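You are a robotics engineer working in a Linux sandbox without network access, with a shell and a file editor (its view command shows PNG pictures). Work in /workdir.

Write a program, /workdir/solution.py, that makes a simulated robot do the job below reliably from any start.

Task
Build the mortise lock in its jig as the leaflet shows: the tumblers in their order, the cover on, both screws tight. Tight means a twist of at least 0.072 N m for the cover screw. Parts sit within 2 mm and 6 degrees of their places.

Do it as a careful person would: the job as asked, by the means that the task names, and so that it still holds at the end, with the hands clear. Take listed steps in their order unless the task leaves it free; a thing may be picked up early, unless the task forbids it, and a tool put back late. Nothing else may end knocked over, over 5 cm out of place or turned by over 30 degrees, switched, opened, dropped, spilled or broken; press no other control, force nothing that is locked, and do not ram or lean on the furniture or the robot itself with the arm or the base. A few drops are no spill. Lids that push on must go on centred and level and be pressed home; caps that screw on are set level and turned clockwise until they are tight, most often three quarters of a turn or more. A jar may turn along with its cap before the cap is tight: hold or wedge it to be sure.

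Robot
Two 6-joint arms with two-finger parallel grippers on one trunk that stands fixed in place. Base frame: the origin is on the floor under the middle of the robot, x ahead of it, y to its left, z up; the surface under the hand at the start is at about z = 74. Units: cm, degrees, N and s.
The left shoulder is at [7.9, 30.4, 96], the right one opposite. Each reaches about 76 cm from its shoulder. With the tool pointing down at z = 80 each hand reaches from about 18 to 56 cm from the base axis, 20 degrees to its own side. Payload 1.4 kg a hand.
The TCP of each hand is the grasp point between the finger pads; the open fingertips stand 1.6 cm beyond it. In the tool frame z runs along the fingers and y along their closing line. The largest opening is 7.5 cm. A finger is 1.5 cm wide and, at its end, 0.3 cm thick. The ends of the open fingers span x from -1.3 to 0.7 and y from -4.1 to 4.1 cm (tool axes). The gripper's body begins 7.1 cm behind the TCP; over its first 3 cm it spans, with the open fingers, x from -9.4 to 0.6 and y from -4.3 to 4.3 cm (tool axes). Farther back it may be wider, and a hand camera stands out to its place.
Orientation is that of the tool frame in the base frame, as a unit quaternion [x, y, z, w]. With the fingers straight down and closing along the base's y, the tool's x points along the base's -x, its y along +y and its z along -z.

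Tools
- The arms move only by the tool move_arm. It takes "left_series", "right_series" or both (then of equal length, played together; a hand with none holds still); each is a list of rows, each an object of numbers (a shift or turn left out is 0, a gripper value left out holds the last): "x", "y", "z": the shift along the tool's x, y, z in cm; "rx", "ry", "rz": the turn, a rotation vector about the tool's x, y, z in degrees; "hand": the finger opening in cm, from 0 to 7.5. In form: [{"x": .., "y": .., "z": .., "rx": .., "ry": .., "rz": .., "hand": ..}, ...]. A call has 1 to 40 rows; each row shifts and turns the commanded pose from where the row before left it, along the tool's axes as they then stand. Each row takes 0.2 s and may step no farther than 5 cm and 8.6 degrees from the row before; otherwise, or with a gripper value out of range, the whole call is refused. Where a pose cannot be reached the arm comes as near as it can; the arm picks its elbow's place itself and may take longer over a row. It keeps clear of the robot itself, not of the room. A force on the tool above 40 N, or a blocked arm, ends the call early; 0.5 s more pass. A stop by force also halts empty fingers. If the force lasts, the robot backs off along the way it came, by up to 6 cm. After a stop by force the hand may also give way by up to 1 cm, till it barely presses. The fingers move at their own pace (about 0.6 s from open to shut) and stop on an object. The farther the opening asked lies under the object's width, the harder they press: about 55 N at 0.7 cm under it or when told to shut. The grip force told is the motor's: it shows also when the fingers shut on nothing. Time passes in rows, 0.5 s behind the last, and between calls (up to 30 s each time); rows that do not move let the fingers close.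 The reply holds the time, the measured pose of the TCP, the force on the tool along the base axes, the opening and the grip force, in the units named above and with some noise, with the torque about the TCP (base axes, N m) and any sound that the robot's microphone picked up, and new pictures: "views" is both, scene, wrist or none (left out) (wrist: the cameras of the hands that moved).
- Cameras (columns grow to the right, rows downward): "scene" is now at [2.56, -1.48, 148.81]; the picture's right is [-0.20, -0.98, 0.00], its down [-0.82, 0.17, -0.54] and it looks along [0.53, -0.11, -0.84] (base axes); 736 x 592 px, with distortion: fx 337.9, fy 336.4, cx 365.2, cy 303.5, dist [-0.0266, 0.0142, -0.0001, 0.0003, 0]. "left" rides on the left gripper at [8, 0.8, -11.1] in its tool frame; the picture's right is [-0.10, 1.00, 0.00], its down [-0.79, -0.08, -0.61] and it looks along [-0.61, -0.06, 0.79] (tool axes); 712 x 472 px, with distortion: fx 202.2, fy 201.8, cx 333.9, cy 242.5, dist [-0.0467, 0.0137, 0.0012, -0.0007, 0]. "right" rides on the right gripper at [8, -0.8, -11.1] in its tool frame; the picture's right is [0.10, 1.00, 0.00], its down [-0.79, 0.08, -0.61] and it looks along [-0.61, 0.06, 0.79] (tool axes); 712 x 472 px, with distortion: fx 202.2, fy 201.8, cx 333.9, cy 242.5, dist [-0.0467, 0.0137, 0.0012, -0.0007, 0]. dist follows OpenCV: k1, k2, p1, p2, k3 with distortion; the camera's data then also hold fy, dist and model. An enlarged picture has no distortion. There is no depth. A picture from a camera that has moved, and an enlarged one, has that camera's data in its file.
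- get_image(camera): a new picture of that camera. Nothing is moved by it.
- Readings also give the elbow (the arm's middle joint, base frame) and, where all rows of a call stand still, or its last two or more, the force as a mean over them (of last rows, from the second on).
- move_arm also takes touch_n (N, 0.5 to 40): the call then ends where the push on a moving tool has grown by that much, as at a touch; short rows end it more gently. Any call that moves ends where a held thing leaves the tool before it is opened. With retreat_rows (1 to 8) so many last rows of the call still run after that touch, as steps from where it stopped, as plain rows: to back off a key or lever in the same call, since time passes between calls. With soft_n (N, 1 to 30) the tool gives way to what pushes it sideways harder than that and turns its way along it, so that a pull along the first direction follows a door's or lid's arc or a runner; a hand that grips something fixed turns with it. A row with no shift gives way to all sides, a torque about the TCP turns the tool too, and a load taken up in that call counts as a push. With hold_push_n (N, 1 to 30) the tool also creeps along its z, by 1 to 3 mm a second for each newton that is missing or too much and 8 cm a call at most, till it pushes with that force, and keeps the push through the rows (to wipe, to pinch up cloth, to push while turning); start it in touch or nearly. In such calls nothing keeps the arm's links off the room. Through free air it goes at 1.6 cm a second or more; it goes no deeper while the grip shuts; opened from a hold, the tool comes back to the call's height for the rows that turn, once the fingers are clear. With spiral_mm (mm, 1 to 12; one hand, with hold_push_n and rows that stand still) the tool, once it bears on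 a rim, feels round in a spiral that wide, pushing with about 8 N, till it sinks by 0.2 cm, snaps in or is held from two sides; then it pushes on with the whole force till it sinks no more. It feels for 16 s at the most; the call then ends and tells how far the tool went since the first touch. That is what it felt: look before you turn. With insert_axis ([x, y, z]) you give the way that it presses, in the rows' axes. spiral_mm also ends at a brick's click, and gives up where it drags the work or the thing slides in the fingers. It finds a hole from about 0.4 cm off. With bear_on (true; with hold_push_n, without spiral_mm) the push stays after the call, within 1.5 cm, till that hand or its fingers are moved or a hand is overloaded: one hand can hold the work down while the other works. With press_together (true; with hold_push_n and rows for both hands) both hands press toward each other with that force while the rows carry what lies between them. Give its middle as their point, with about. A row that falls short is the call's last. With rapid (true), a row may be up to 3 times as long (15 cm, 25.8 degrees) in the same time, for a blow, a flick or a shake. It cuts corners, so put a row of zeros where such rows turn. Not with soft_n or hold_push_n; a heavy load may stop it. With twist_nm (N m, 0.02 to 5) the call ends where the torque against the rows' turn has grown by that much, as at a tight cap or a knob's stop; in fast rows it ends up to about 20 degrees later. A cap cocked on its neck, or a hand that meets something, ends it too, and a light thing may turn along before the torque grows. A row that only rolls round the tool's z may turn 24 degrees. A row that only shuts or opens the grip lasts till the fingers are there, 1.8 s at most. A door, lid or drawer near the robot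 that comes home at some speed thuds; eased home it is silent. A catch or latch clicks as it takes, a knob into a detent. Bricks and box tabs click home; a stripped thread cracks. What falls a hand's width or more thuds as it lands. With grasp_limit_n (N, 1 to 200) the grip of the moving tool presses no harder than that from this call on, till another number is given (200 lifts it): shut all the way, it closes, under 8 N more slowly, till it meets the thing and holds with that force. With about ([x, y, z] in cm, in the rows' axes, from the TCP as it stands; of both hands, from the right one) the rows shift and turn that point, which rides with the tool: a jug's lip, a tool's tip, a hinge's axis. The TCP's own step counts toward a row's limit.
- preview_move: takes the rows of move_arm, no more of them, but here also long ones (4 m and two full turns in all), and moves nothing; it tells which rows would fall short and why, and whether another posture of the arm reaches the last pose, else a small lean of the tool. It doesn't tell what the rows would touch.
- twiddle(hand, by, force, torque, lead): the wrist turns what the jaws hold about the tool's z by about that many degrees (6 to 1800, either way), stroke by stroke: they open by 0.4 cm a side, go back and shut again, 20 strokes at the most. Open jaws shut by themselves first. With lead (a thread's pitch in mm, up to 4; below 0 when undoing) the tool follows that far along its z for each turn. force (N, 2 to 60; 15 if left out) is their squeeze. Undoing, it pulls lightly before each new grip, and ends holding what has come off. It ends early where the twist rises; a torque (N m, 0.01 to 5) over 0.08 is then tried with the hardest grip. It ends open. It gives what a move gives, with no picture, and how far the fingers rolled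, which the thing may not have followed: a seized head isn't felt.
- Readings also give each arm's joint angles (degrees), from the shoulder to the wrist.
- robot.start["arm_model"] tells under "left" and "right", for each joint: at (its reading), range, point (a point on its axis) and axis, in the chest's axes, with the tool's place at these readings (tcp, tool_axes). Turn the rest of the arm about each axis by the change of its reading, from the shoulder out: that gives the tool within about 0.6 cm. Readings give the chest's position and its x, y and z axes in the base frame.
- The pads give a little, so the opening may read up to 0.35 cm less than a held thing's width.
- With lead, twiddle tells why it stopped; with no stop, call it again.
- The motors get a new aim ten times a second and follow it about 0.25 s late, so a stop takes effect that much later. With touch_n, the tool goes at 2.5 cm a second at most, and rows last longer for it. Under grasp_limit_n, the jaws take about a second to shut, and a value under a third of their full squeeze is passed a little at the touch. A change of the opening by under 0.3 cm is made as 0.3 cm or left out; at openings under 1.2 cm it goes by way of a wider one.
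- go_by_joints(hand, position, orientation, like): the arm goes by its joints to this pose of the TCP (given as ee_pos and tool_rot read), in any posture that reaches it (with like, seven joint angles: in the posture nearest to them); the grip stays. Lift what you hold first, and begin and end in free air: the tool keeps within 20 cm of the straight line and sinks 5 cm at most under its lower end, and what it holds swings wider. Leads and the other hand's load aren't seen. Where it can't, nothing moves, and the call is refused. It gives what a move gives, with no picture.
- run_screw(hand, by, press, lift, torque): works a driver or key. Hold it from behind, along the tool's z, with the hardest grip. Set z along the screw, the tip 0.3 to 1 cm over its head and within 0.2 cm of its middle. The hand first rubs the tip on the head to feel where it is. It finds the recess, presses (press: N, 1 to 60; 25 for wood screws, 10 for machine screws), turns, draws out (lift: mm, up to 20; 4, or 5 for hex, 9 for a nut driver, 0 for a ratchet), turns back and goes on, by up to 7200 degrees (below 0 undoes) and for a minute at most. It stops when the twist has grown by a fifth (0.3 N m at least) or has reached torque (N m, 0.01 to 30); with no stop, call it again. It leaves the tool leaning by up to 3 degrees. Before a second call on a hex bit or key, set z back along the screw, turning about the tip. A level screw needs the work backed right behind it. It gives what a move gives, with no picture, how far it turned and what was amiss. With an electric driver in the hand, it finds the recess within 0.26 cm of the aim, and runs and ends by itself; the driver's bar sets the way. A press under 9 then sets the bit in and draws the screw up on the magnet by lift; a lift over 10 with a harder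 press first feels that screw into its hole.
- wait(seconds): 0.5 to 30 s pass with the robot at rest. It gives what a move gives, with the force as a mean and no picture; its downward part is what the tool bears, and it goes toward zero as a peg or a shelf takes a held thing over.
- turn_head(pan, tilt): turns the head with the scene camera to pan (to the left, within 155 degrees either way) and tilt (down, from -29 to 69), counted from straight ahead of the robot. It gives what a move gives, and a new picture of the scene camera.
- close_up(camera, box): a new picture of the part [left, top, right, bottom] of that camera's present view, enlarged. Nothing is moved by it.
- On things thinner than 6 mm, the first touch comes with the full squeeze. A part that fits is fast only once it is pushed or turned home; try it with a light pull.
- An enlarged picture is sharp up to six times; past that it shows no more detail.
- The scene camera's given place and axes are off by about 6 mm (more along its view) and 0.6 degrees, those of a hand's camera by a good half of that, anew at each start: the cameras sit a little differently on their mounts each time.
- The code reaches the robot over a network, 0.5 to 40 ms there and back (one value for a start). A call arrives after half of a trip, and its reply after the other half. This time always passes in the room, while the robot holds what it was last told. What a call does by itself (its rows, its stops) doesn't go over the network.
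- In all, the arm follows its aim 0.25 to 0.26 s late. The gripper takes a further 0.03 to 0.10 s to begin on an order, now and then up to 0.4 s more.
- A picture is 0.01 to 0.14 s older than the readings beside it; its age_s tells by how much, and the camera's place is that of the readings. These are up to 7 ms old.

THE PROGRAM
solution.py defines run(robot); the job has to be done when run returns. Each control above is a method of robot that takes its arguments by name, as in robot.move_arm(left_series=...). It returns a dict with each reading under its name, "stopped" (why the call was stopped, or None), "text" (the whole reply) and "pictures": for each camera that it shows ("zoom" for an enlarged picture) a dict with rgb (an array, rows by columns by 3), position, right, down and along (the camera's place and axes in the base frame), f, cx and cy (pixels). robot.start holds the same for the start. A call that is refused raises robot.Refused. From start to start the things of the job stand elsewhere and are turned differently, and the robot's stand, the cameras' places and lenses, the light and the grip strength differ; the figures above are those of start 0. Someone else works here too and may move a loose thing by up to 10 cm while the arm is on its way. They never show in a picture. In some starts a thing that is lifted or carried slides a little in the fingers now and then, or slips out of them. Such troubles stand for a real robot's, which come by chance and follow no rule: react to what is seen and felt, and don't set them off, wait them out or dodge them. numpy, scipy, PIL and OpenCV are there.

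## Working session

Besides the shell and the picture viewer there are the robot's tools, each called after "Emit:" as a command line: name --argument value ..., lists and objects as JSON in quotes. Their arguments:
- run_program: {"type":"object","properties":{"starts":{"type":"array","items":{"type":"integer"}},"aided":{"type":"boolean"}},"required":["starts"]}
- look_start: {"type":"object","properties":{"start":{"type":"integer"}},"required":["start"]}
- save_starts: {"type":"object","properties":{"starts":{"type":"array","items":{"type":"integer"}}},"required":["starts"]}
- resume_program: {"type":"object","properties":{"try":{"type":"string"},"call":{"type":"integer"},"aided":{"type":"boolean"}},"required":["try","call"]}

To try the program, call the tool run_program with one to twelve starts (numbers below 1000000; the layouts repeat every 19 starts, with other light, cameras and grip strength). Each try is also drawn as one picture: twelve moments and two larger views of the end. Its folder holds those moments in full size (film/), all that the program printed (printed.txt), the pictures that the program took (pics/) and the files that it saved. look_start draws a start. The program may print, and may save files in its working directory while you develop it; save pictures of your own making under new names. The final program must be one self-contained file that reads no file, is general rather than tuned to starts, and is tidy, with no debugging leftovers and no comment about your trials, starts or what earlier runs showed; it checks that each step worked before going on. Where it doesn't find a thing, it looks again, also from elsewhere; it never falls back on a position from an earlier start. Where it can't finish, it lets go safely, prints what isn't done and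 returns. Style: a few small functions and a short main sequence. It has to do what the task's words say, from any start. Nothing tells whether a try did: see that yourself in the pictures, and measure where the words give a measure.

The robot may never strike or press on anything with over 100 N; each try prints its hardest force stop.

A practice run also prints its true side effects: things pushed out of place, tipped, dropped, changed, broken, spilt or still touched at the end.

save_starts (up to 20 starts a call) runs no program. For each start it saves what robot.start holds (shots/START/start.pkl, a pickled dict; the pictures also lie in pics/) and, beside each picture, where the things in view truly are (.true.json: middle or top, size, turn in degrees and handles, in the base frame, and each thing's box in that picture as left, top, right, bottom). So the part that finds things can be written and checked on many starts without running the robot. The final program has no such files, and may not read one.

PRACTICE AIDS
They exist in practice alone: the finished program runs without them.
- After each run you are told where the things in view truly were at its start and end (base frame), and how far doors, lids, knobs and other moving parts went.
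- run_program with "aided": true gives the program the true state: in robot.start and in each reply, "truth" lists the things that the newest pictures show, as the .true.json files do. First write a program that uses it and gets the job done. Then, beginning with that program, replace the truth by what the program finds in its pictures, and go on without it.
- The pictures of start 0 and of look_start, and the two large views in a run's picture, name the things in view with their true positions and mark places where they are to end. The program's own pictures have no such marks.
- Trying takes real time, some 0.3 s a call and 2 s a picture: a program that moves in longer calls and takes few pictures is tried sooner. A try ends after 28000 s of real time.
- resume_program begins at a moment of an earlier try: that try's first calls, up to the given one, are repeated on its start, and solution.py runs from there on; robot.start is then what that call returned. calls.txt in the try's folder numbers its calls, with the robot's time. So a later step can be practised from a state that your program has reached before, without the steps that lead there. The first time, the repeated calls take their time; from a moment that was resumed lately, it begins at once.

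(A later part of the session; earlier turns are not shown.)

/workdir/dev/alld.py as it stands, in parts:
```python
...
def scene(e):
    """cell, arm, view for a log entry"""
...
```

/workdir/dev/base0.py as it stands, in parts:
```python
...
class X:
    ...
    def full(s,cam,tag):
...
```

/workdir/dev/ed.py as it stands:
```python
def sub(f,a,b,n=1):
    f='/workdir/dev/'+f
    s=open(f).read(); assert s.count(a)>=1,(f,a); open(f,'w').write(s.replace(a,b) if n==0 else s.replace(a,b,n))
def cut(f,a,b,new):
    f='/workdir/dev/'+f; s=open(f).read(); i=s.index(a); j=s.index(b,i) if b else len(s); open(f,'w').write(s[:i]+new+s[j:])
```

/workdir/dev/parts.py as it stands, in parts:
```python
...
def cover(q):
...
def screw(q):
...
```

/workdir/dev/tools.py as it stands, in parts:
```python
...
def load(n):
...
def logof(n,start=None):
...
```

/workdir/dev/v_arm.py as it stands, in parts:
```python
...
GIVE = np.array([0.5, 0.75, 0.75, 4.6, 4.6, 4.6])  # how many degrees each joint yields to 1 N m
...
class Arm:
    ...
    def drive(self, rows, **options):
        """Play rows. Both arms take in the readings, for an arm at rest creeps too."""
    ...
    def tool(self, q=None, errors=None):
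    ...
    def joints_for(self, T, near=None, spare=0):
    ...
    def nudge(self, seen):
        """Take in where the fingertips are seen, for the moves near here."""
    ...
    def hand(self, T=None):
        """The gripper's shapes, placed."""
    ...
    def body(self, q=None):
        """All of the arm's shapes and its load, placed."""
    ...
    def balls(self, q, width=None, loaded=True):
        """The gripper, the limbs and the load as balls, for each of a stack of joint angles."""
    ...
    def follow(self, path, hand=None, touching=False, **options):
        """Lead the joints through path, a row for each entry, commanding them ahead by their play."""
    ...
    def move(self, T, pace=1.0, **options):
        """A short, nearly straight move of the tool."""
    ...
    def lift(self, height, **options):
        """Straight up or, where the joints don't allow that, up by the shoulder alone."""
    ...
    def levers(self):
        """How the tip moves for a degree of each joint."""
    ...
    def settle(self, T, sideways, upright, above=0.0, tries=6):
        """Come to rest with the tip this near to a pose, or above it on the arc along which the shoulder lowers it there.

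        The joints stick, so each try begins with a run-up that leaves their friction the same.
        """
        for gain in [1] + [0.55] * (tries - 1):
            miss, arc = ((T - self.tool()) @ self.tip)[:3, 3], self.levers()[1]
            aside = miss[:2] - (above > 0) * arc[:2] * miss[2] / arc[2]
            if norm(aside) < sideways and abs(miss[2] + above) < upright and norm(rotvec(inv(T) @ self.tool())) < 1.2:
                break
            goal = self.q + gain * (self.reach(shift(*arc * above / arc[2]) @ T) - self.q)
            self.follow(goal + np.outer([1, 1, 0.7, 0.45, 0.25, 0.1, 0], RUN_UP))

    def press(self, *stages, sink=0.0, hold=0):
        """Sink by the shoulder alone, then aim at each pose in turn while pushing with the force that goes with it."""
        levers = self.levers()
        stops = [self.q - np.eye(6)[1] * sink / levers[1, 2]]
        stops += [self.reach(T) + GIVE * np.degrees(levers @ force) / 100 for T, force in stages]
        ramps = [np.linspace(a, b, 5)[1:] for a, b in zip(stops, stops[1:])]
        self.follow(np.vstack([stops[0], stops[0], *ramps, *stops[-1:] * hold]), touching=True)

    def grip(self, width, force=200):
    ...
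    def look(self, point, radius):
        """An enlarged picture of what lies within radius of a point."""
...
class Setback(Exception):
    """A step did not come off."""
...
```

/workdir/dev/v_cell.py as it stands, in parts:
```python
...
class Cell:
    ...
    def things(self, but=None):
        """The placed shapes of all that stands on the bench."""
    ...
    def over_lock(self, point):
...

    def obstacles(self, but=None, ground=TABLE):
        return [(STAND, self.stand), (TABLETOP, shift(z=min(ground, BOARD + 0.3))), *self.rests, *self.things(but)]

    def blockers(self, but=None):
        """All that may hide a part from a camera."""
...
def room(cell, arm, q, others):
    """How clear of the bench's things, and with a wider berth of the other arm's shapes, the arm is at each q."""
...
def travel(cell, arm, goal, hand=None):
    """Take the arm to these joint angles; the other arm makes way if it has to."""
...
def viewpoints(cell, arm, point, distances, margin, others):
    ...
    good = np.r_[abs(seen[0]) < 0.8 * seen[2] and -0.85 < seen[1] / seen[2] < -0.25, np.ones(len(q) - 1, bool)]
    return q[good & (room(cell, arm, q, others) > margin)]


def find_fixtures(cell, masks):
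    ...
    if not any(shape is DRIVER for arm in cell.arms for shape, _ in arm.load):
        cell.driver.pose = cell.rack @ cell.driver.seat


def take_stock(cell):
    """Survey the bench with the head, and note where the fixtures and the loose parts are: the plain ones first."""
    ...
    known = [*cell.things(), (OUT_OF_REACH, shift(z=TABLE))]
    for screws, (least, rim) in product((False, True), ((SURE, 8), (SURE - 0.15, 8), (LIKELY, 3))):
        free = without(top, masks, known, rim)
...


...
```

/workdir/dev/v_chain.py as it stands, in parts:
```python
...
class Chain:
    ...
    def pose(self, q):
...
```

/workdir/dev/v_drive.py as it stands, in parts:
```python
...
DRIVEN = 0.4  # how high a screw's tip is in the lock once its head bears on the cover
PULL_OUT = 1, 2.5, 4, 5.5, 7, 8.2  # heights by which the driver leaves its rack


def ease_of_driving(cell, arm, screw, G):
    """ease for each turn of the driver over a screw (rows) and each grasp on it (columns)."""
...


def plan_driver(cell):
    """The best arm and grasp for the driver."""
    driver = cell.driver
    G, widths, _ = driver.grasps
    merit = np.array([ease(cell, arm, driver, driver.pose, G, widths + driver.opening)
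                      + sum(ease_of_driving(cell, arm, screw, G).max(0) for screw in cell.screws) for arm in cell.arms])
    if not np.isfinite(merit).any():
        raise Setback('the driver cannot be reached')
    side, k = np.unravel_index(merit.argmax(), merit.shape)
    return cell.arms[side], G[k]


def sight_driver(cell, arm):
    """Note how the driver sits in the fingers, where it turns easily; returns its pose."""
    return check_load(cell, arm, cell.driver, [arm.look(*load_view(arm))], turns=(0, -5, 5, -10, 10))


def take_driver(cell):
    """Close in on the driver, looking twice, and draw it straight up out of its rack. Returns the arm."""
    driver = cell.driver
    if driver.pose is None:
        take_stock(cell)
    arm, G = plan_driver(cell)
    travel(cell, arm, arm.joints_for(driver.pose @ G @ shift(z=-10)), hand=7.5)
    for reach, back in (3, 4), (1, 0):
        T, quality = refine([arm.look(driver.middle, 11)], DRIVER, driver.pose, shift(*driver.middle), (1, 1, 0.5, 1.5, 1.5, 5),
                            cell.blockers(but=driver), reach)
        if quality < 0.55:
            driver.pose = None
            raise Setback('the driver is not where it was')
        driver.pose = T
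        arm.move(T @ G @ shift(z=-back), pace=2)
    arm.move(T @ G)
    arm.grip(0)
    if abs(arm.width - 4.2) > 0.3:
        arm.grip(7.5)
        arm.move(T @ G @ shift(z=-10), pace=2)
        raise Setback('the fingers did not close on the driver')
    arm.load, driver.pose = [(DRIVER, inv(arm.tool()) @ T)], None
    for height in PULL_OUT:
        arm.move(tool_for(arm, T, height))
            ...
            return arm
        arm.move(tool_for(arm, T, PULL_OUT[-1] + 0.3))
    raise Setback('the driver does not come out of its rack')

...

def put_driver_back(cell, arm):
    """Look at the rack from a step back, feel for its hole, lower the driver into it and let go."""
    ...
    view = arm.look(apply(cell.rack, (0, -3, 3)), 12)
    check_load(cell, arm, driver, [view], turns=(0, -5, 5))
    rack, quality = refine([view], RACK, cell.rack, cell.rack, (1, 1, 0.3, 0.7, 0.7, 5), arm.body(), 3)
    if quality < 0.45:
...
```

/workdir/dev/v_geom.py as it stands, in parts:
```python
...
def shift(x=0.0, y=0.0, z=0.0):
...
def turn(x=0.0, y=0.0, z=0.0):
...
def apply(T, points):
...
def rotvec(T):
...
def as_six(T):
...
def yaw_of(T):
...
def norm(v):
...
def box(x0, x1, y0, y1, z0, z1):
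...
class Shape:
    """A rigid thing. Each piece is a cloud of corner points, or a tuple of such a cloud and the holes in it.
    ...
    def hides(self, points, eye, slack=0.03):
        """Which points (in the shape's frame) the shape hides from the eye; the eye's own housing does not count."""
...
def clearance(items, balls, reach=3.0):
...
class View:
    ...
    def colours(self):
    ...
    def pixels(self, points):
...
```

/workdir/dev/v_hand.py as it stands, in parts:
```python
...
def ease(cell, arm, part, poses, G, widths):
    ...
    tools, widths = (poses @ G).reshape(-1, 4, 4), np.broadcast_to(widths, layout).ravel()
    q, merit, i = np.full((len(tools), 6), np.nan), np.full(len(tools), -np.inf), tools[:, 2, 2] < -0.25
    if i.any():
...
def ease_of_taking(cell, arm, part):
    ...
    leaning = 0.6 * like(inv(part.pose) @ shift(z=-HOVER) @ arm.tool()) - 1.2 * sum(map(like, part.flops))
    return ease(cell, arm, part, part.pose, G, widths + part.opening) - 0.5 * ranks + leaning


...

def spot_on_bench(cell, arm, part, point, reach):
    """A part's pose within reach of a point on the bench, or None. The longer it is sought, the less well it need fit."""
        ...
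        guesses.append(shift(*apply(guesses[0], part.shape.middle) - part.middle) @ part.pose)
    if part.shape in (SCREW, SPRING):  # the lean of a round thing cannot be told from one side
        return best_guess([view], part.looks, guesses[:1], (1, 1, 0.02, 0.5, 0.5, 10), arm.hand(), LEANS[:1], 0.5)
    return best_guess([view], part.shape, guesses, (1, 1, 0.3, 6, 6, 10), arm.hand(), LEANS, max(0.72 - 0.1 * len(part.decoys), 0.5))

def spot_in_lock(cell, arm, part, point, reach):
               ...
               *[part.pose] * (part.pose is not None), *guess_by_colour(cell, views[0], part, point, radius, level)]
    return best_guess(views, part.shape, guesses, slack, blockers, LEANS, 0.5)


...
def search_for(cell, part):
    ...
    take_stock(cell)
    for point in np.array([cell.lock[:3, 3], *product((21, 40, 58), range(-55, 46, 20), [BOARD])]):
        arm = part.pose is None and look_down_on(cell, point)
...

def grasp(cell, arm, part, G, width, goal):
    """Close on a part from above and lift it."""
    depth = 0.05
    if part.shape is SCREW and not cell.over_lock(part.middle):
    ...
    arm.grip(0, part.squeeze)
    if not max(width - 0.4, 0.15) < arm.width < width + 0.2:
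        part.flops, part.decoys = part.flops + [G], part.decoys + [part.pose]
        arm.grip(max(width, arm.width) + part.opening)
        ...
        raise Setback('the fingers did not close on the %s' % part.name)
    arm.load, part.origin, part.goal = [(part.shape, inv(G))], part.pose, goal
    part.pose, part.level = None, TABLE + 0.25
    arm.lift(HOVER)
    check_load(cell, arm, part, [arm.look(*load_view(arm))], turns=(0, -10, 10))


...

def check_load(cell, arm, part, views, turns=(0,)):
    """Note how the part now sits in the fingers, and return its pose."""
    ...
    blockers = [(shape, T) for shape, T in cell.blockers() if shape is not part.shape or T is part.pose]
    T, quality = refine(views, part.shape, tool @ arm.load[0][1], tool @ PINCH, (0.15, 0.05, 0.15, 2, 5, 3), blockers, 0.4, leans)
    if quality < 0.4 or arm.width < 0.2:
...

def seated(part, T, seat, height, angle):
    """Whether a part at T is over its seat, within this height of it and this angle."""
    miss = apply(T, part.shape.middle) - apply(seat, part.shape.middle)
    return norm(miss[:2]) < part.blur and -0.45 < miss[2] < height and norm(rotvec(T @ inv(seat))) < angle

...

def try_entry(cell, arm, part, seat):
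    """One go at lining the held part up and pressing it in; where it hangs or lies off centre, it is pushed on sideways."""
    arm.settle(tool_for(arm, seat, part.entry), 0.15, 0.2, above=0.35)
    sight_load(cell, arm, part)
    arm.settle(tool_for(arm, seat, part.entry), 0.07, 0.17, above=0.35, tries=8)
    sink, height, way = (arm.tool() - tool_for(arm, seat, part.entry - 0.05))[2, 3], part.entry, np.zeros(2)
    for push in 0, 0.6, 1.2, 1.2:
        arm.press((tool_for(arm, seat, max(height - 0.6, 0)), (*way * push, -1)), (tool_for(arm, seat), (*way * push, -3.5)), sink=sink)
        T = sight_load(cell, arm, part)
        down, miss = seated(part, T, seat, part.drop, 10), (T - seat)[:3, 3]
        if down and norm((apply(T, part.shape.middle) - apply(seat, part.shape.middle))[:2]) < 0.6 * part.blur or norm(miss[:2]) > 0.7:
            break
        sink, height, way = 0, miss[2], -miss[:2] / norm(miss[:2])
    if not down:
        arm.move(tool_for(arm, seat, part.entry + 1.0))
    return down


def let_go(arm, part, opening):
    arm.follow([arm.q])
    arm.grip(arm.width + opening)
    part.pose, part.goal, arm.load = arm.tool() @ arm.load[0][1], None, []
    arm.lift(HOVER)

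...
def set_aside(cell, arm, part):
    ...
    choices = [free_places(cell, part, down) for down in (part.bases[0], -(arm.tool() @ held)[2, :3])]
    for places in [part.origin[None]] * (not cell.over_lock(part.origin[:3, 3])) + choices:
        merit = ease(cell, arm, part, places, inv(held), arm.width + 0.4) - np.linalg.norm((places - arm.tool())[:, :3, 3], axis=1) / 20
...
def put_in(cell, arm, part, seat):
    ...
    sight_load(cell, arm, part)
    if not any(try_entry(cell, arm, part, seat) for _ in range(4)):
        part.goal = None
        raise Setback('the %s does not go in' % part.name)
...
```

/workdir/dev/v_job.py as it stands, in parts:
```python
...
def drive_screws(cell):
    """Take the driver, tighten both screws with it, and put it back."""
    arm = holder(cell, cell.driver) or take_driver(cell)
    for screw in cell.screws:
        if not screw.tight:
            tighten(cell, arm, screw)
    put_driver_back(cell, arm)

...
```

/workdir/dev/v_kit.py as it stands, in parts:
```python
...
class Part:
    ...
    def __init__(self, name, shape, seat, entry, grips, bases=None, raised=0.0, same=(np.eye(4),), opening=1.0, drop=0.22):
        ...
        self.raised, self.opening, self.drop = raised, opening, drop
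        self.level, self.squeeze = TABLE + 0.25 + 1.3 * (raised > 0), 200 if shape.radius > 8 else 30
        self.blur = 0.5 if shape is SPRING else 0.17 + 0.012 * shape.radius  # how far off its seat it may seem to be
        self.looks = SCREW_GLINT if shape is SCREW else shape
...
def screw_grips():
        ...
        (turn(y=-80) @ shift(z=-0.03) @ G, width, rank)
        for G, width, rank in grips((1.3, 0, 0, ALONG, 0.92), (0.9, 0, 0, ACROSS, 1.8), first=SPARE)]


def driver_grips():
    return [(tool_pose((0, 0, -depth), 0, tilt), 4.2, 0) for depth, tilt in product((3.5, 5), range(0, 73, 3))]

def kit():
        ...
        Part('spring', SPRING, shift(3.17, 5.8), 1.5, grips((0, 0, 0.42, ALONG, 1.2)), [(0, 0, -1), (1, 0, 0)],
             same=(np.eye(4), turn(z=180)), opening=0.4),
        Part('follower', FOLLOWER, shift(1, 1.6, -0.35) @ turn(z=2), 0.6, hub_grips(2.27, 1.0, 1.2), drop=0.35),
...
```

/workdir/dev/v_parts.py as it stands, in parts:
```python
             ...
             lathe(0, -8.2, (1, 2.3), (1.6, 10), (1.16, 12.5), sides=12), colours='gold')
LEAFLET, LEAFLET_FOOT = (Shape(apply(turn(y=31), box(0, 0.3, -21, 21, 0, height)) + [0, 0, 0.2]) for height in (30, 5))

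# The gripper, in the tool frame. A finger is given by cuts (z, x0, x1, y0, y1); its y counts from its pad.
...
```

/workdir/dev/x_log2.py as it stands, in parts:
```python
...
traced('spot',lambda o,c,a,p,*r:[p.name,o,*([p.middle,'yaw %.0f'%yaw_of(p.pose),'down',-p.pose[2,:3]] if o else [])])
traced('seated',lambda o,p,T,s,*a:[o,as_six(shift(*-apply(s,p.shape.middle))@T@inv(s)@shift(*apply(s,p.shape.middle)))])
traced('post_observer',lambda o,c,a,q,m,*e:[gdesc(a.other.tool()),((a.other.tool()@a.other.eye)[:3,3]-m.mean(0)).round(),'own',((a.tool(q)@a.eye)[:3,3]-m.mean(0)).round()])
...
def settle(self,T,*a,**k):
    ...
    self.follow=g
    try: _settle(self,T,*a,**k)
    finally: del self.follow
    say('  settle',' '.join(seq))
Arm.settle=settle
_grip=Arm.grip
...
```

```bash
cd /workdir/dev; for s in 84 85 86 87 96 98; do tail -n1 ../runs/054_start$s/log.txt | cut -c1-60; tail -n1 ../runs/054_start$s/calls.txt; done; ls ../runs/054_start85 | grep -v "^p_"; sed -n 630,642p ../runs/054_start85/calls.txt; cat > /tmp/t.py <<'E'
from alld import *
import alld
alld.say=lambda *a: None
L=logof(54,'85')
for t,e in L.items():
    if t[:3] in('062','063','064'):
        c,a,v=scene(e); a=c.arms[1]
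        print(t,a.q.round(1),as_six(a.tool()).round(1),c.driver.pose is not None and as_six(c.driver.pose).round(1),as_six(c.rack).round(1))
E
PYTHONPATH=$PYTHONPATH:. python3 /tmp/t.py
```

```text
[870 2809s] ===== end
873 1588.4 s move_arm
[790 3052s] travel:1106 < put_driver_back:1739 < stand_down:
790 1513.9 s close_up
[889 2581s] ===== end
891 1596.7 s move_arm
[730 1991s] ===== end
732 1342.2 s move_arm
[199 418s] ===== end
200 317.4 s move_arm
[992 4102s] check_load:1493 < put_driver_back:1741 < stand_d
992 1763.0 s close_up
calls.txt
film
film.png
log.pkl
log.txt
pics
printed.txt
solution.py
start.pkl
630 1190.4 s move_arm
631 1190.5 s close_up
632 1191.8 s move_arm
633 1192.8 s move_arm
634 1194.4 s move_arm
635 1195.6 s move_arm
636 1196.9 s move_arm
637 1198.7 s move_arm
638 1200.9 s move_arm
639 1201.7 s move_arm
640 1210.1 s move_arm
641 1213.8 s move_arm
642 1215.0 s move_arm
0621r [ 22.4  37.2 118.3 -28.5  95.8  -3.3] [ 53.1 -12.8  78.2 -24.3 128.5   3.9] [ 70.4 -28.2  96.6   0.   -0.  -12. ] [ 70.4 -28.2  81.    0.   -0.  -12. ]
0622l [ 22.4  37.2 118.3 -28.5  95.8  -3.3] [ 53.2 -12.8  78.4 -24.3 128.5   3.9] [ 70.4 -28.2  96.6   0.   -0.  -12. ] [ 70.4 -28.2  81.    0.   -0.  -12. ]
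0626r [ 22.4  31.3 117.9 -22.2  95.8  -3.4] [ 53.1 -12.8  81.8 -24.4 128.3   3.9] [ 70.4 -28.2  96.6   0.   -0.  -12. ] [ 70.4 -28.2  81.    0.   -0.  -12. ]
0627l [ 22.4  31.3 117.9 -22.2  95.8  -3.4] [ 52.9 -12.9  81.4 -24.4 128.3   3.9] [ 70.4 -28.2  96.6   0.   -0.  -12. ] [ 70.4 -28.2  81.    0.   -0.  -12. ]
0629r [  8.1  24.2  96.6  -3.  106.5   8.4] [ 61.9 -26.   96.4  11.7 119.8  -6.9] [ 70.4 -28.2  96.6   0.   -0.  -12. ] [ 70.4 -28.2  81.    0.   -0.  -12. ]
0631r [  5.2  35.5  86.   -4.2 105.    7.8] [ 66.6 -28.   93.5  13.3 119.5  -7.2] [ 70.1 -28.5  96.6  -0.   -0.  -12.2] [ 70.4 -28.2  81.    0.   -0.  -12. ]
0644r [ 54.1  29.8  77.9  35.1 138.7  44.1] [ 44.6   4.1  97.8   7.6 123.4  -7.5] False [ 70.4 -28.2  81.    0.   -0.  -12. ]
```

```bash
cd /workdir; python3 - <<'E'
import json,glob
for s in range(19):
    f=glob.glob('shots/%d/**/*scene*.true.json'%s,recursive=True)
    if not f: print(s,'none'); continue
    d=json.load(open(f[0]))
    L=d if isinstance(d,list) else d.get('things',d)
    if s==0: print([ (t.get('name'),list(t.keys())) for t in L][:40])
    print(s,[{k:v for k,v in t.items() if k not in('box',)} for t in L if 'driver' in t.get('name','') and 'rack' not in t.get('name','')][:1])
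E
cd dev; ./lg 054_start87 xxx | grep -B3 "spot.*screw True" | tail -40
```

```text
[('latch bolt', ['name', 'centre', 'size', 'yaw', 'tilt', 'foot_top_z', 'box']), ('bolt spring', ['name', 'centre', 'size', 'yaw', 'tilt', 'foot_top_z', 'box']), ('spindle follower', ['name', 'centre', 'size', 'yaw', 'tilt', 'foot_top_z', 'box']), ('return rocker', ['name', 'centre', 'size', 'yaw', 'tilt', 'foot_top_z', 'box']), ('throw cam', ['name', 'centre', 'size', 'yaw', 'tilt', 'foot_top_z', 'box']), ('clutch motor', ['name', 'centre', 'size', 'yaw', 'tilt', 'foot_top_z', 'box']), ('deadbolt', ['name', 'centre', 'size', 'yaw', 'tilt', 'foot_top_z', 'box']), ('brass tumbler', ['name', 'centre', 'size', 'yaw', 'tilt', 'foot_top_z', 'box']), ('black tumbler', ['name', 'centre', 'size', 'yaw', 'tilt', 'foot_top_z', 'box']), ('steel tumbler', ['name', 'centre', 'size', 'yaw', 'tilt', 'foot_top_z', 'box']), ('bolt switch', ['name', 'centre', 'size', 'yaw', 'tilt', 'foot_top_z', 'box']), ('mortise cover', ['name', 'centre', 'size', 'yaw', 'tilt', 'foot_top_z', 'box']), ('cover screw', ['name', 'centre', 'size', 'yaw', 'tilt', 'foot_top_z']), ('cover screw', ['name', 'centre', 'size', 'yaw', 'tilt', 'foot_top_z']), ('bolt parts board', ['name', 'centre', 'size', 'yaw', 'tilt', 'foot_top_z', 'box']), ('electric cross screwdriver', ['name', 'centre', 'size', 'yaw', 'tilt', 'foot_top_z', 'box'])]
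0 [{'name': 'electric cross screwdriver', 'centre': [58.5, -41.5, 89.9], 'size': [4.2, 4.2, 13.4], 'yaw': -88.0, 'tilt': 0, 'foot_top_z': [83.2, 96.6]}]
1 [{'name': 'electric cross screwdriver', 'centre': [54.7, -28.1, 89.9], 'size': [4.2, 4.2, 13.4], 'yaw': -56.0, 'tilt': 0, 'foot_top_z': [83.2, 96.6]}]
2 []
3 []
4 []
5 [{'name': 'electric cross screwdriver', 'centre': [65.4, -36.2, 89.9], 'size': [4.2, 4.2, 13.4], 'yaw': -63.0, 'tilt': 0, 'foot_top_z': [83.2, 96.6]}]
6 []
7 []
8 []
9 []
10 []
11 []
12 []
13 []
14 []
15 []
16 []
17 []
18 []
538 guesses ['1.56', '1.28', '0.96', '0.87', '0.85']
538 refine 0538r q .66 [.02 -.02 . -.06 .01 -.85]
538 noted False [23.89 -16.38 -1.71 -.34 78.32 .18]
538 spot left screw True [28.1 -9.81 74.55] yaw -96 down [.98 . -.2 ]
--
541 guesses ['1.41', '1.08', '0.88', '0.86', '0.84']
541 refine 0541l q .58 [.01 -.01 . -.04 . -3.35]
541 noted False [24.76 -16.24 -1.68 1.85 79.93 -2.15]
541 spot left screw True [28.1 -10.7 74.55] yaw -99 down [.98 -. -.17]
--
560 guesses ['1.49', '1.15', '0.87', '0.81', '0.80']
560 refine 0560l q .66 [-.02 .04 . -.03 -.02 -3.72]
560 noted False [33.54 -3.59 -1.97 1.31 78.87 -1.69]
560 spot left screw True [32.93 44.68 74.31] yaw 118 down [.98 . -.19]
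--
625 refine 0624l,0625r q .51 [-.52 .54 .16 -5.71 -8.38 -6.65]
625 refine 0624l,0625r q .46 [-.62 -.01 -.53 1.08 -.75 7.15]
625 noted False [-5.28 5.52 4.91 10.28 73.22 -.78]
625 spot right screw True [49.09 1.63 81.25] yaw 11 down [.95 -.13 -.28]
--
631 refine 0630r,0631l q .69 [.04 .3 -.09 .06 -4.82 -1.22]
631 refine 0630r,0631l q .16 [-.33 -.07 .28 .37 .1 2.72]
631 noted False [-7.56 3.28 .01 -2.4 76.22 -4.14]
631 spot right screw True [47.86 .54 76.32] yaw -5 down [.97 .07 -.24]
--
681 refine 0680l,0681r q .53 [-.22 .2 -.81 2.28 -1.35 -3.22]
681 refine 0680l,0681r q .46 [-.41 .5 .04 -4.1 -4.15 6.38]
681 noted False [16.72 -10. .93 3.85 77.16 -3.1 ]
681 spot right screw True [46.28 15.76 77.23] yaw 140 down [.98 -.02 -.22]
```

```bash
cd /workdir/dev; mkdir -p bak54; cp v_*.py bak54/; cat > /tmp/e1.py <<'E'
from ed import *
# parts
sub('v_parts.py',"""LEAFLET, LEAFLET_FOOT = (Shape(apply(turn(y=31), box(0, 0.3, -21, 21, 0, height)) + [0, 0, 0.2]) for height in (30, 5))
""","""LEAFLET_FOOT = Shape(apply(turn(y=31), box(0, 0.3, -21, 21, 0, 5)) + [0, 0, 0.2])
LEAFLET = Shape(apply(turn(y=31), box(0, 0.3, -21, 21, 0, 30)) + [0, 0, 0.2], box(0, 19, -21, 21, 0, 0.3))
""")
# arm
sub('v_arm.py',"""        stops = [self.q - np.eye(6)[1] * sink / levers[1, 2]]
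        stops += [self.reach(T) + GIVE * np.degrees(levers @ force) / 100 for T, force in stages]
        ramps = [np.linspace(a, b, 5)[1:] for a, b in zip(stops, stops[1:])]
        self.follow(np.vstack([stops[0], stops[0], *ramps, *stops[-1:] * hold]), touching=True)
""","""        stops = [self.q - np.eye(6)[1] * sink / levers[1, 2]]
        stops += [self.reach(T) + GIVE * np.degrees(levers @ force) / 100 for T, force in stages]
        ramps = [np.linspace(a, b, 5)[1:] for a, b in zip(stops, stops[1:])]
        self.follow(np.vstack([np.linspace(self.q, stops[0], int(abs(sink) / 0.65) + 2)[1:], stops[0], *ramps]), touching=True)
""")
sub('v_arm.py',"def press(self, *stages, sink=0.0, hold=0):","def press(self, *stages, sink=0.0):")
sub('v_arm.py',"""        The joints stick, so each try begins with a run-up that leaves their friction the same.
        \"\"\"
        for gain in [1] + [0.55] * (tries - 1):""","""        The joints stick, so each try begins with a run-up that leaves their friction the same. Tells whether it got there.
        \"\"\"
        for gain in [1] + [0.55] * (tries - 1) + [0]:""")
sub('v_arm.py',"""            if norm(aside) < sideways and abs(miss[2] + above) < upright and norm(rotvec(inv(T) @ self.tool())) < 1.2:
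                break
""","""            if not gain or norm(aside) < sideways and abs(miss[2] + above) < upright and norm(rotvec(inv(T) @ self.tool())) < 1.2:
                return norm(aside) < 2 * sideways
""")
sub('x_log2.py',"    try: _settle(self,T,*a,**k)\n","    try: r=_settle(self,T,*a,**k)\n")
sub('x_log2.py',"    say('  settle',' '.join(seq))\n","    say('  settle',' '.join(seq)); return r\n")
# kit
sub('v_kit.py',"""        self.level, self.squeeze = TABLE + 0.25 + 1.3 * (raised > 0), 200 if shape.radius > 8 else 30
""","""        self.level, self.squeeze = TABLE + 0.25 + 1.3 * (raised > 0), 200 if shape.radius > 8 or shape is SCREW else 30
        self.push = 1.2 if shape is SCREW else 3.5  # how hard it is pressed in
""")
sub('v_kit.py',"same=(np.eye(4), turn(z=180)), opening=0.4),","same=(np.eye(4), turn(z=180)), opening=0.4, drop=0.5),")
sub('v_kit.py',"""        for G, width, rank in grips((1.3, 0, 0, ALONG, 0.92), (0.9, 0, 0, ACROSS, 1.8), first=SPARE)]
""","""        for G, width, rank in grips((1.3, 0, 0, ALONG, 0.92), (1.1, 0, 0, (25, 155, 205, 335), 1.6),
                                    (0.9, 0, 0, (*ACROSS, 55, 125, 235, 305), 1.9), first=SPARE)]
""")
sub('v_kit.py',"product((3.5, 5), range(0, 73, 3))]","product((3.5, 5), range(0, 85, 3))]")
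# cell
sub('v_cell.py',"product((False, True), ((SURE, 8), (SURE - 0.15, 8), (LIKELY, 3))):","product((False, True), ((SURE, 8), (SURE, 3), (SURE - 0.15, 8), (LIKELY, 3))):")
sub('v_cell.py',"""    return q[good & (room(cell, arm, q, others) > margin)]
""","""    return q[good & (room(cell, arm, q, others) > margin) & ~cell.behind_stand(point, arm.tool(q) @ arm.eye)]
""")
sub('v_cell.py',"""    def obstacles(self, but=None, ground=TABLE):""","""    def behind_stand(self, point, cameras):
        \"\"\"For each of some camera poses, whether the robot's own stand hides the surroundings of a point from it.\"\"\"
        return STAND.hides(apply(inv(self.stand), cameras[:, :3, 3]), apply(inv(self.stand), point - [1, 0, 0]))

    def obstacles(self, but=None, ground=TABLE):""")
# hand
sub('v_hand.py',"tools[:, 2, 2] < -0.25","tools[:, 2, 2] < (-0.1 if part.shape is DRIVER else -0.25)")
sub('v_hand.py',"""    return ease(cell, arm, part, part.pose, G, widths + part.opening) - 0.5 * ranks + leaning
""","""    blind = cell.behind_stand(part.middle, shift(z=HOVER) @ part.pose @ G @ arm.eye)
    return ease(cell, arm, part, part.pose, G, widths + part.opening) - 0.5 * ranks + leaning - 10 * blind
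""")
sub('v_hand.py',"""def spot_on_bench(cell, arm, part, point, reach):""","""def grounded(cell, view, shape, T):
    \"\"\"A lying shape's pose, moved along the line of sight till it rests on the mat or on a board.\"\"\"
    middle = apply(T, shape.middle)
    x, y = cell.top.pixels(middle).astype(int).clip(20)
    level = TABLE if cell.top.colours['mat'][y - 20:y + 20, x - 20:x + 20].sum() > 600 else BOARD
    return shift(*view.on_level(view.pixels(middle), middle[2] + level - apply(T, shape.corners)[:, 2].min()) - middle) @ T


def spot_on_bench(cell, arm, part, point, reach):""")
sub('v_hand.py',"""    if part.shape in (SCREW, SPRING):  # the lean of a round thing cannot be told from one side
        return best_guess([view], part.looks, guesses[:1], (1, 1, 0.02, 0.5, 0.5, 10), arm.hand(), LEANS[:1], 0.5)
""","""    if part.shape in (SCREW, SPRING):  # the lean and the height of a round thing cannot be told from one side
        guesses = [grounded(cell, view, part.shape, T) for T in guesses[:1]]
        return best_guess([view], part.looks, guesses, (1, 1, 0.02, 0.5, 0.5, 10), arm.hand(), LEANS[:1], 0.5)
""")
sub('v_hand.py',"""    return best_guess(views, part.shape, guesses, slack, blockers, LEANS, 0.5)
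""","""    T = best_guess(views, part.shape, guesses, slack, blockers, LEANS, 0.5)
    if T is not None and cell.over_lock(apply(T, part.shape.middle)) and -0.4 < apply(T, part.shape.middle)[2] - level < 2.8:
        return T
""")
sub('v_hand.py',"""    for point in np.array([cell.lock[:3, 3], *product((21, 40, 58), range(-55, 46, 20), [BOARD])]):""",
"""    for point in np.array([*[cell.lock[:3, 3]] * (part.origin is not None), *product((21, 40, 58), range(-55, 46, 20), [BOARD])]):""")
sub('v_hand.py',"""    \"\"\"Close on a part from above and lift it.\"\"\"""","""    \"\"\"Close on a part from above and lift it. A screw that is caught askew is only good for laying down elsewhere.\"\"\"""")
sub('v_hand.py',"""    if not max(width - 0.4, 0.15) < arm.width < width + 0.2:
""","""    square = arm.width > max(width - 0.4, 0.15)
    if arm.width > width + 0.2 or not (square or part.shape is SCREW and arm.width > 0.2):
""")
sub('v_hand.py',"""    arm.load, part.origin, part.goal = [(part.shape, inv(G))], part.pose, goal
    part.pose, part.level = None, TABLE + 0.25
    arm.lift(HOVER)
    check_load(cell, arm, part, [arm.look(*load_view(arm))], turns=(0, -10, 10))
""","""    arm.load, part.origin, part.goal = [(part.shape, inv(G))], part.pose, goal if square else None
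    part.pose, part.level = None, TABLE + 0.25
    arm.lift(HOVER)
    if square:
        check_load(cell, arm, part, [arm.look(*load_view(arm))], turns=(0, -10, 10))
""")
sub('v_hand.py',"""def check_load(cell, arm, part, views, turns=(0,)):""","""def check_load(cell, arm, part, views, turns=(0,), slack=(0.15, 0.05, 0.15, 2, 5, 3)):""")
sub('v_hand.py',"tool @ PINCH, (0.15, 0.05, 0.15, 2, 5, 3), blockers, 0.4, leans)","tool @ PINCH, slack, blockers, 0.4, leans)")
cut('v_hand.py',"def try_entry(","def let_go(",'''def try_entry(cell, arm, part, seat):
    """One go at lining the held part up and pressing it in; where it hangs or lies off centre, it is pushed on sideways."""
    if clearance(cell.obstacles(part), arm.balls(arm.reach(tool_for(arm, seat, part.drop)), loaded=False)) < -0.12:
        part.goal = None
        raise Setback('the %s sits badly in the fingers' % part.name)
    arm.settle(tool_for(arm, seat, part.entry), 0.15, 0.2, above=0.35)
    sight_load(cell, arm, part)
    arm.settle(tool_for(arm, seat, part.entry), 0.07, 0.17, above=0.35, tries=8)
    sink, height, aside = (arm.tool() - tool_for(arm, seat, part.entry - 0.05))[2, 3], part.entry, np.zeros(2)
    for _ in range(5):
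        arm.press((tool_for(arm, seat, max(height - 0.6, 0)), (*aside, -1)), (tool_for(arm, seat), (*aside, -part.push)), sink=sink)
        T = sight_load(cell, arm, part)
        down, miss = seated(part, T, seat, part.drop, 10), (T - seat)[:3, 3]
        if down and seated(part, T, seat, part.drop, 10, 0.6) or norm(miss[:2]) > 0.2 * part.push:
            break
        way = -0.23 * part.push * miss[:2] / max(norm(miss[:2]), 0.07)
        sink, height, aside = 0, miss[2], way + aside * (aside @ way > 0)
    if not down:
        arm.move(tool_for(arm, seat, part.entry + 1.0))
    return down


''')
sub('v_hand.py','''def seated(part, T, seat, height, angle):
    """Whether a part at T is over its seat, within this height of it and this angle."""''','''def seated(part, T, seat, height, angle, share=1.0):
    """Whether a part at T is over its seat, within this height of it, this angle and this share of its blur."""''')
sub('v_hand.py',"return norm(miss[:2]) < part.blur and","return norm(miss[:2]) < share * part.blur and")
sub('v_hand.py',"""    for places in [part.origin[None]] * (not cell.over_lock(part.origin[:3, 3])) + choices:""","""    for places in [part.origin[None]] * (part.raised > 0 and not cell.over_lock(part.origin[:3, 3])) + choices:""")
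sub('v_hand.py',"""    \"\"\"Lay the held part back where it came from, or else on a near free place: on its base, or just as it hangs.\"\"\"""","""    \"\"\"Lay the held part on a near free place, on its base or just as it hangs; a plate goes back to where it came from.\"\"\"""")
sub('v_hand.py',"for _ in range(4)):\n        part.goal = None","for _ in range(5)):\n        part.goal = None")
sub('x_log2.py',"traced('seated',lambda o,p,T,s,*a:[o,","traced('seated',lambda o,p,T,s,*a:[o,len(a)>2 and 'c' or '',")
# job
sub('v_job.py',"""        grasp(cell, arm, part, G, width, goal)
        deliver(cell, arm, part, goal)
""","""        grasp(cell, arm, part, G, width, goal)
        deliver(cell, arm, part, part.goal)
""")
sub('v_job.py',"""    arm = holder(cell, cell.driver) or take_driver(cell)
""","""    arm = holder(cell, cell.driver) or take_driver(cell)
    draw_out(cell, arm)
""")
# drive
cut('v_drive.py',"PULL_OUT = ","def ease_of_driving",'''CLEAR = 8.2  # how far the driver is raised to clear its rack
WEIGHT = 3.0  # the driver's, in N


''')
cut('v_drive.py',"def plan_driver(","def put_driver_back(",'''def plan_driver(cell):
    """The best arm and grasp for the driver, and the turn that the closing fingers are to give it in its round hole."""
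    driver, twists = cell.driver, np.arange(-20, 21, 10)
    G, poses = driver.grasps[0], np.array([driver.pose @ turn(z=twist) for twist in twists])
    merit = np.array([ease(cell, arm, driver, poses[:, None], G, np.full(len(G), 7.5)) - np.abs(twists)[:, None] / 12
                      + sum(ease_of_driving(cell, arm, screw, G).max(0) for screw in cell.screws) for arm in cell.arms])
    if not np.isfinite(merit).any():
        raise Setback('the driver cannot be reached')
    side, twist, k = np.unravel_index(merit.argmax(), merit.shape)
    return cell.arms[side], G[k], turn(z=twists[twist])


def sight_driver(cell, arm, view=None):
    """Note how the driver sits in the fingers, where it turns easily about their closing line; returns its pose."""
    held = arm.load[0][1]
    arm.load = [(DRIVER, shift(held[0, 3], 0, held[2, 3]) @ turn(y=np.degrees(np.arctan2(held[0, 2], held[2, 2]))))]
    return check_load(cell, arm, cell.driver, [view or arm.look(*load_view(arm))], (0, -5, 5, -10, 10, -16, 16),
                      (0.15, 0.01, 0.15, 0.1, 5, 0.1))


def take_driver(cell):
    """Close in on the driver, looking twice, grip it and take up its weight. Returns the arm."""
    driver = cell.driver
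    if driver.pose is None:
        take_stock(cell)
    arm, G, twist = plan_driver(cell)
    travel(cell, arm, arm.joints_for(driver.pose @ twist @ G @ shift(z=-10)), hand=7.5)
    for reach, back in (3, 4), (1, 0):
        T, quality = refine([arm.look(driver.middle, 11)], DRIVER, driver.pose, shift(*driver.middle), (1, 1, 0.5, 1.5, 1.5, 5),
                            cell.blockers(but=driver), reach)
        if quality < 0.55:
            driver.pose = None
            raise Setback('the driver is not where it was')
        driver.pose = T
        arm.move(T @ twist @ G @ shift(z=-back), pace=2)
    arm.move(T @ twist @ G)
    arm.grip(0)
    if abs(arm.width - 4.2) > 0.3:
        arm.grip(7.5)
        arm.move(T @ twist @ G @ shift(z=-10), pace=2)
        raise Setback('the fingers did not close on the driver')
    driver.pose, driver.origin, driver.seat = None, T @ twist, shift(z=driver.seat[2, 3]) @ twist
    arm.load = [(DRIVER, inv(arm.tool()) @ driver.origin)]
    arm.press((arm.tool(), (0, 0, WEIGHT)))
    arm.command = arm.q
    return arm


def draw_out(cell, arm):
    """If the held driver is still in its rack, draw it straight up in steps so small that it does not bind."""
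    driver = cell.driver
    for _ in range(14):
        if driver.origin is None:
            return
        height = (arm.tool() - tool_for(arm, driver.origin))[2, 3]
        say('  draw',((arm.tool()-tool_for(arm,driver.origin))@arm.tip)[:3,3],rotvec(arm.tool()@inv(tool_for(arm,driver.origin))),arm.reply[arm.side+'_ft_force'],arm.reply[arm.side+'_ft_torque']) # DEBUG
        if height > CLEAR - 0.6 and (sight_driver(cell, arm) - driver.origin)[2, 3] > driver.entry + 0.8:
            driver.origin = None
        else:
            arm.move(tool_for(arm, driver.origin, min(height + 0.6 + height / 5, CLEAR + 0.2)))
    raise Setback('the driver does not come out of its rack')


def sight_bit(cell, arm, screw):
    """Let the other camera look at the bit and the screw from two sides, and note where both are."""
    other, head, driver = arm.other, apply(screw.pose, RECESS), arm.tool() @ arm.load[0][1]
    views = watch(cell, [other], head + [0, 0, 1.5], 4.5)
    post_observer(cell, arm, arm.q, np.linspace(head - [0, 0, 0.3], head + [0, 0, 4], 5), views[0].pose[:3, 3])
    views += watch(cell, [other], head + [0, 0, 1.5], 4.5)
    fits = [refine(views, DRIVER, driver, driver @ TIP, (0.5, 0.5, 0.4, 0.7, 0.7, 0.5), cell.things(), reach) for reach in (0.8, 2)]
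    seen, quality = max(fits, key=lambda f: f[1])
    if quality < 0.55:
        raise Setback('the bit is not to be seen')
    arm.nudge(shift(*((seen - driver) @ TIP)[:3, 3]) @ arm.tool())
    tips = [cell.lock @ shift(*screw.seat[:2, 3], DRIVEN + z) for z in (0, 0.25, 0.5, 0.75)]
    fits = [refine(views, SCREW, T, T, (0.05, 0.05, 0.12, 4, 4, 1), cell.blockers(but=screw), 0.1) for T in tips]
    fits.append(refine(views, SCREW, tips[-1], tips[-1], (0.1, 0.1, 0.2, 8, 8, 1), cell.blockers(but=screw), 0.3, LEANS[:9]))
    screw.pose = max(fits, key=lambda f: f[1])[0]


def run_in(arm, bit_at, depth):
    """Set the bit in and press, which starts the driver, while the screw goes in by depth. Tells whether the clutch clicked."""
    arm.press((bit_at(-0.3), (0, 0, -2)), (bit_at(-0.45 - depth), (0, 0, -12.5)), sink=(arm.tool() - bit_at(-0.1))[2, 3])
    heard = arm.reply['text']
    for _ in range(4):
        if 'click' not in heard:
            arm.drive([{}] * 12)
            heard += arm.reply['text']
    say('  drive','click' in heard,heard.count('clock'),((arm.tool()-bit_at(0))@arm.tip)[:3,3],rotvec(arm.tool()@inv(bit_at(0))),arm.reply[arm.side+'_ft_force']) # DEBUG
    arm.follow(np.linspace(arm.command, arm.q, 4))
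    heard += arm.reply['text']
    arm.lift(1.8)
    return 'click' in heard


def tighten(cell, arm, screw):
    """Press the driver onto a screw till its clutch clicks and the head is seen to bear on the cover."""
    def bit_at(height):
        return tool_for(arm, shift(*apply(screw.pose, RECESS)) @ inv(TIP) @ rotation, height)
    merit = ease_of_driving(cell, arm, screw, inv(arm.load[0][1])[None])[:, 0]
    rotation, clicked = turn(z=yaw_of(cell.lock)) @ screw.same[merit.argmax()], False
    travel(cell, arm, arm.joints_for(bit_at(3.5), spare=3))
    post_observer(cell, arm, arm.reach(bit_at(1.3)), apply(screw.pose, np.linspace((0, 0, 1.5), (0, 0, 6), 5)))
    for _ in range(7):
        sight_driver(cell, arm)
        arm.settle(bit_at(0), 0.25, 0.3, above=1.3)
        sight_bit(cell, arm, screw)
        say('  screw',as_six(inv(cell.lock)@screw.pose),as_six(arm.load[0][1])) # DEBUG
        depth = (inv(cell.lock) @ screw.pose)[2, 3] - DRIVEN
        if clicked and depth < 0.15:
            screw.tight = True
            return arm.move(bit_at(3.5))
        if arm.settle(bit_at(0), 0.08, 0.22, above=0.4, tries=12):
            clicked = run_in(arm, bit_at, max(depth, 0))
        else:
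            arm.lift(1.5)
    raise Setback('the %s does not get tight' % screw.name)


''')
sub('v_drive.py',"PULL_OUT[-1]","CLEAR",0)
sub('v_drive.py',"    check_load(cell, arm, driver, [view], turns=(0, -5, 5))\n","    sight_driver(cell, arm, view)\n")
sub('v_drive.py',"""    travel(cell, arm, arm.joints_for(tool_for(arm, cell.rack @ shift(x=-10) @ driver.seat, CLEAR + 0.5)))
""","""    draw_out(cell, arm)
    travel(cell, arm, arm.joints_for(tool_for(arm, cell.rack @ driver.seat @ shift(x=-10), CLEAR + 0.5)))
""")
sub('v_cell.py',"cell.driver.pose = cell.rack @ cell.driver.seat","cell.driver.pose = cell.rack @ cell.driver.seat")
E
PYTHONPATH=$PYTHONPATH:. python3 /tmp/e1.py; sed -i 's/arm,G=plan_driver(c); out.append(.drv %s %s d%.1f.%(arm.side,gdesc(G),-G\[2,3\]))/arm,G,tw=plan_driver(c); out.append("drv %s %s d%.1f tw%.0f e%.0f"%(arm.side,gdesc(G),-G[2,3],yaw_of(tw),arm.joints_for(c.driver.pose@tw@G)[2]))/' t7.py; grep -n drv t7.py; cat tools.py | head -60
```

```text
48:        arm,G,tw=plan_driver(c); out.append("drv %s %s d%.1f tw%.0f e%.0f"%(arm.side,gdesc(G),-G[2,3],yaw_of(tw),arm.joints_for(c.driver.pose@tw@G)[2]))
import pickle,json,glob,os,sys,time
from v_geom import *
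from sheet import sheet
np.set_printoptions(suppress=True,linewidth=200,precision=3)
def rd(n): return glob.glob('/workdir/runs/%03d_*'%n)[0]
def load(n):
    d=rd(n); out={}
    for e in pickle.load(open(d+'/log.pkl','rb')):
        p=dict(e['pic']); p['rgb']=cv2.imread(d+'/p_%s.png'%e['tag'])[...,::-1]; v=View(p); v.e=e; out[e['tag']]=v
    return out
def loadpic(f):
    p=json.load(open(f+'.json')); p['rgb']=cv2.imread(f+'.png')[...,::-1]; return View(p)
def rectify(v,T,z,x0,x1,y0,y1,s,grid=1):
    xs=np.arange(x1,x0,-1/s);ys=np.arange(y1,y0,-1/s)
    P=np.stack(np.broadcast_arrays(xs[:,None],ys[None],z),-1)
    im=cv2.remap(v.rgb,v.pixels(apply(T,P)).astype(np.float32),None,cv2.INTER_CUBIC)[...,::-1].copy()
    o=im.copy()
    for x in np.arange(np.ceil(x0/grid)*grid,x1,grid):
        r=int(round((x1-x)*s));cv2.line(o,(0,r),(im.shape[1],r),(0,255,255),1);cv2.putText(im,'%g'%round(x,2),(0,r-2),0,.4,(0,0,255),1)
    for y in np.arange(np.ceil(y0/grid)*grid,y1,grid):
        c=int(round((y1-y)*s));cv2.line(o,(c,0),(c,im.shape[0]),(0,255,255),1);cv2.putText(im,'%g'%round(y,2),(c+2,10),0,.4,(0,0,255),1)
    return cv2.addWeighted(im,.75,o,.25,0)
def overlay(v,items,up=1,crop=None,sp=3):
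    im=v.rgb[...,::-1].copy()
    if up!=1: im=cv2.resize(im,None,fx=up,fy=up,interpolation=cv2.INTER_CUBIC)
    allp=[]
    for k,(S,T) in enumerate(items):
        eye=apply(inv(T),v.pose[:3,3]); P,_=S.edges(eye,sp/up/v.scale(apply(T,S.middle))); px=v.pixels(apply(T,P)); px=px[v.holds(px,0)]; allp.append(px)
        q=np.round((px+.5)*up-.5).astype(int); im[q[:,1],q[:,0]]=[(0,0,255),(0,255,255),(255,0,255),(0,255,0)][k%4]
    if crop is not None and len(allp[0]):
        a=(np.maximum(allp[0].min(0)-crop,0)*up).astype(int);b=((allp[0].max(0)+crop)*up).astype(int); im=im[a[1]:b[1],a[0]:b[0]]
    return im

def match_edges(view, pixels, normals, spread):
    """Offset of the likeliest picture edge from each model edge point, and a weight for it."""
    reach = int(2.5 * spread + 2)
    step = view.steps(pixels, normals, reach)
    left, mid, right = step[:, :-2], step[:, 1:-1], step[:, 2:]
    peak = (mid >= left) & (mid > right)
    offset = np.arange(1 - reach, reach) + (0.5 * (right - left) / np.maximum(2 * mid - left - right, 1e-6)).clip(-1, 1)
    score = peak * mid ** 2 / (mid ** 2 + 25) * mid ** 0.25 / 2 * np.exp(-0.5 * (offset / spread) ** 2)
    best = score.argmax(1)
    rows = np.arange(len(best))
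    return offset[rows, best], score[rows, best]


def load2(n,start=None):
    d=glob.glob('/workdir/runs/%03d_start%s'%(n,'*' if start is None else start))[0]; out={}
    for e in pickle.load(open(d+'/log.pkl','rb')):
        v=View(dict(rgb=cv2.imread(d+'/p_%s.png'%e['tag'])[...,::-1],f=e['f'],cx=e['centre'][0],cy=e['centre'][1]),e['pose']); v.e=e; out[e['tag']]=v
    return out

def tops():
    out={}
    for d in sorted(glob.glob('/workdir/runs/01[4-5]_start*')):
        n,s=os.path.basename(d).split('_start'); out[int(s)]=lambda n=int(n),s=s: load2(n,s)['top']
    return out
def truth(s):
    out={}
    for f in glob.glob('/workdir/shots/%d/**/*.true.json'%(s%19),recursive=True):
```

```bash
cd /workdir/dev; cat > /tmp/e1.py <<'E'
from ed import *
cut('v_drive.py',"def put_driver_back(",None,'''def find_hole(cell, arm):
    """Look at the rack from a step back, and feel for its hole with the bit."""
    driver = cell.driver
    travel(cell, arm, arm.joints_for(tool_for(arm, cell.rack @ driver.seat @ shift(x=-10), CLEAR + 0.5)))
    view = arm.look(apply(cell.rack, (0, -3, 3)), 12)
    sight_driver(cell, arm, view)
    rack, quality = refine([view], RACK, cell.rack, cell.rack, (1, 1, 0.3, 0.7, 0.7, 5), arm.body(), 3)
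    if quality < 0.45:
        raise Setback('the rack is not to be seen')
    cell.rack = rack
    for angle, distance in [(0, 0), *product(range(0, 360, 60), [0.55]), *product(range(0, 360, 30), [1.1])]:
        home = shift(*apply(turn(z=angle), (distance, 0, 0)) + rack[:3, 3]) @ turn(z=yaw_of(rack)) @ driver.seat
        arm.move(tool_for(arm, home, CLEAR), pace=2)
        arm.settle(tool_for(arm, home, driver.entry), 0.15, 0.3, above=0.6)
        arm.press((tool_for(arm, home, driver.entry - 2), (0, 0, -0.5)), sink=1.0)
        say('  rack',((arm.tool()-tool_for(arm,home))@arm.tip)[:3,3]) # DEBUG
        if ((arm.tool() - tool_for(arm, home)) @ arm.tip)[2, 3] < driver.entry - 1:
            driver.origin = home
            return
        arm.follow([arm.q])
    raise Setback('the driver does not go into its rack')


def put_driver_back(cell, arm):
    """Lower the driver into its rack, and let go."""
    driver = cell.driver
    if driver.origin is None:
        find_hole(cell, arm)
    for height in np.arange((arm.tool() - tool_for(arm, driver.origin))[2, 3] - 1, -1.4, -1.2):
        arm.move(tool_for(arm, driver.origin, max(height, -0.2)))
        say('  lower',((arm.tool()-tool_for(arm,driver.origin))@arm.tip)[:3,3],rotvec(arm.tool()@inv(tool_for(arm,driver.origin)))) # DEBUG
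    arm.press((arm.tool(), (0, 0, -WEIGHT)))
    arm.command = arm.q
    arm.grip(7.5)
    arm.load, driver.pose = [], driver.origin
    arm.move(arm.tool() @ shift(z=-10), pace=2)
''')
sub('v_job.py',"""    draw_out(cell, arm)
    for screw in cell.screws:
        if not screw.tight:
""","""    for screw in cell.screws:
        if not screw.tight:
            draw_out(cell, arm)
""")
E
PYTHONPATH=$PYTHONPATH:. python3 /tmp/e1.py; rm -f /tmp/stock*.pkl; (python3 t7.py 19 20 21 22 23 24 25 > /tmp/o1.txt 2>&1 &  python3 t7.py 26 27 28 30 31 32 > /tmp/o2.txt 2>&1; wait); cat /tmp/o1.txt /tmp/o2.txt
```

```text
19 25s motor l e58 0s; spring rr 2s; deadbolt rr 1s; left screw rr 6s; right screw rr 3s; drv right h-0 t42 d3.5 tw0 e76
20 29s UNCOVER ('right', array([ 42., -54.])); switch r^r 1s; brass tumbler rr 4s; right screw rr 6s; drv right h-0 t30 d3.5 tw0 e74
21 36s switch rr 3s; motor lr 4s; latch ll 3s; spring ll 3s; rocker lr 5s; deadbolt rr 1s; cover ll 2s; left screw rr 7s; right screw rr 2s; drv right h-0 t66 d5.0 tw0 e75
22 35s spring ll 5s; rocker l^l^ll 20s; cover r e58 1s; drv right h-0 t42 d3.5 tw0 e74
23 30s motor rr 4s; latch l e57 0s; spring ll 4s; follower ll 6s; deadbolt rr 3s; left screw rr 5s; drv right h-0 t45 d5.0 tw0 e76
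24 22s latch rr 3s; spring lr 4s; rocker rr 4s; left screw rr 3s; right screw rr 2s; drv right h-0 t57 d5.0 tw0 e75
25 14s spring ll 2s; left screw rl 3s; drv right h-0 t51 d5.0 tw0 e77
26 19s latch ll 2s; spring ll 4s; cover r e56 1s; drv right h-0 t45 d5.0 tw0 e77
27 26s latch rr 5s; spring rr 4s; right screw rr 4s; drv right h-0 t45 d5.0 tw0 e71
28 31s UNCOVER ('left', array([57., 45.])); motor lr 3s; spring rl 5s; follower lr 5s; brass tumbler MISSING 0s; left screw rl 5s; right screw lr 3s; drv right h-0 t63 d5.0 tw0 e76
30 27s motor ll 3s; latch ll 2s; spring ll 2s; rocker ll 11s; right screw MISSING 0s; drv right h-0 t48 d3.5 tw0 e78
31 34s motor lr 4s; spring lr 5s; cam lr 9s; rocker lr 7s; left screw rr 5s; drv right h-0 t51 d5.0 tw0 e74
32 26s motor l e48 2s; latch l e60 0s; spring lr 2s; follower rr 2s; rocker lr 6s; left screw rr 6s; drv right h-0 t66 d5.0 tw0 e72
```

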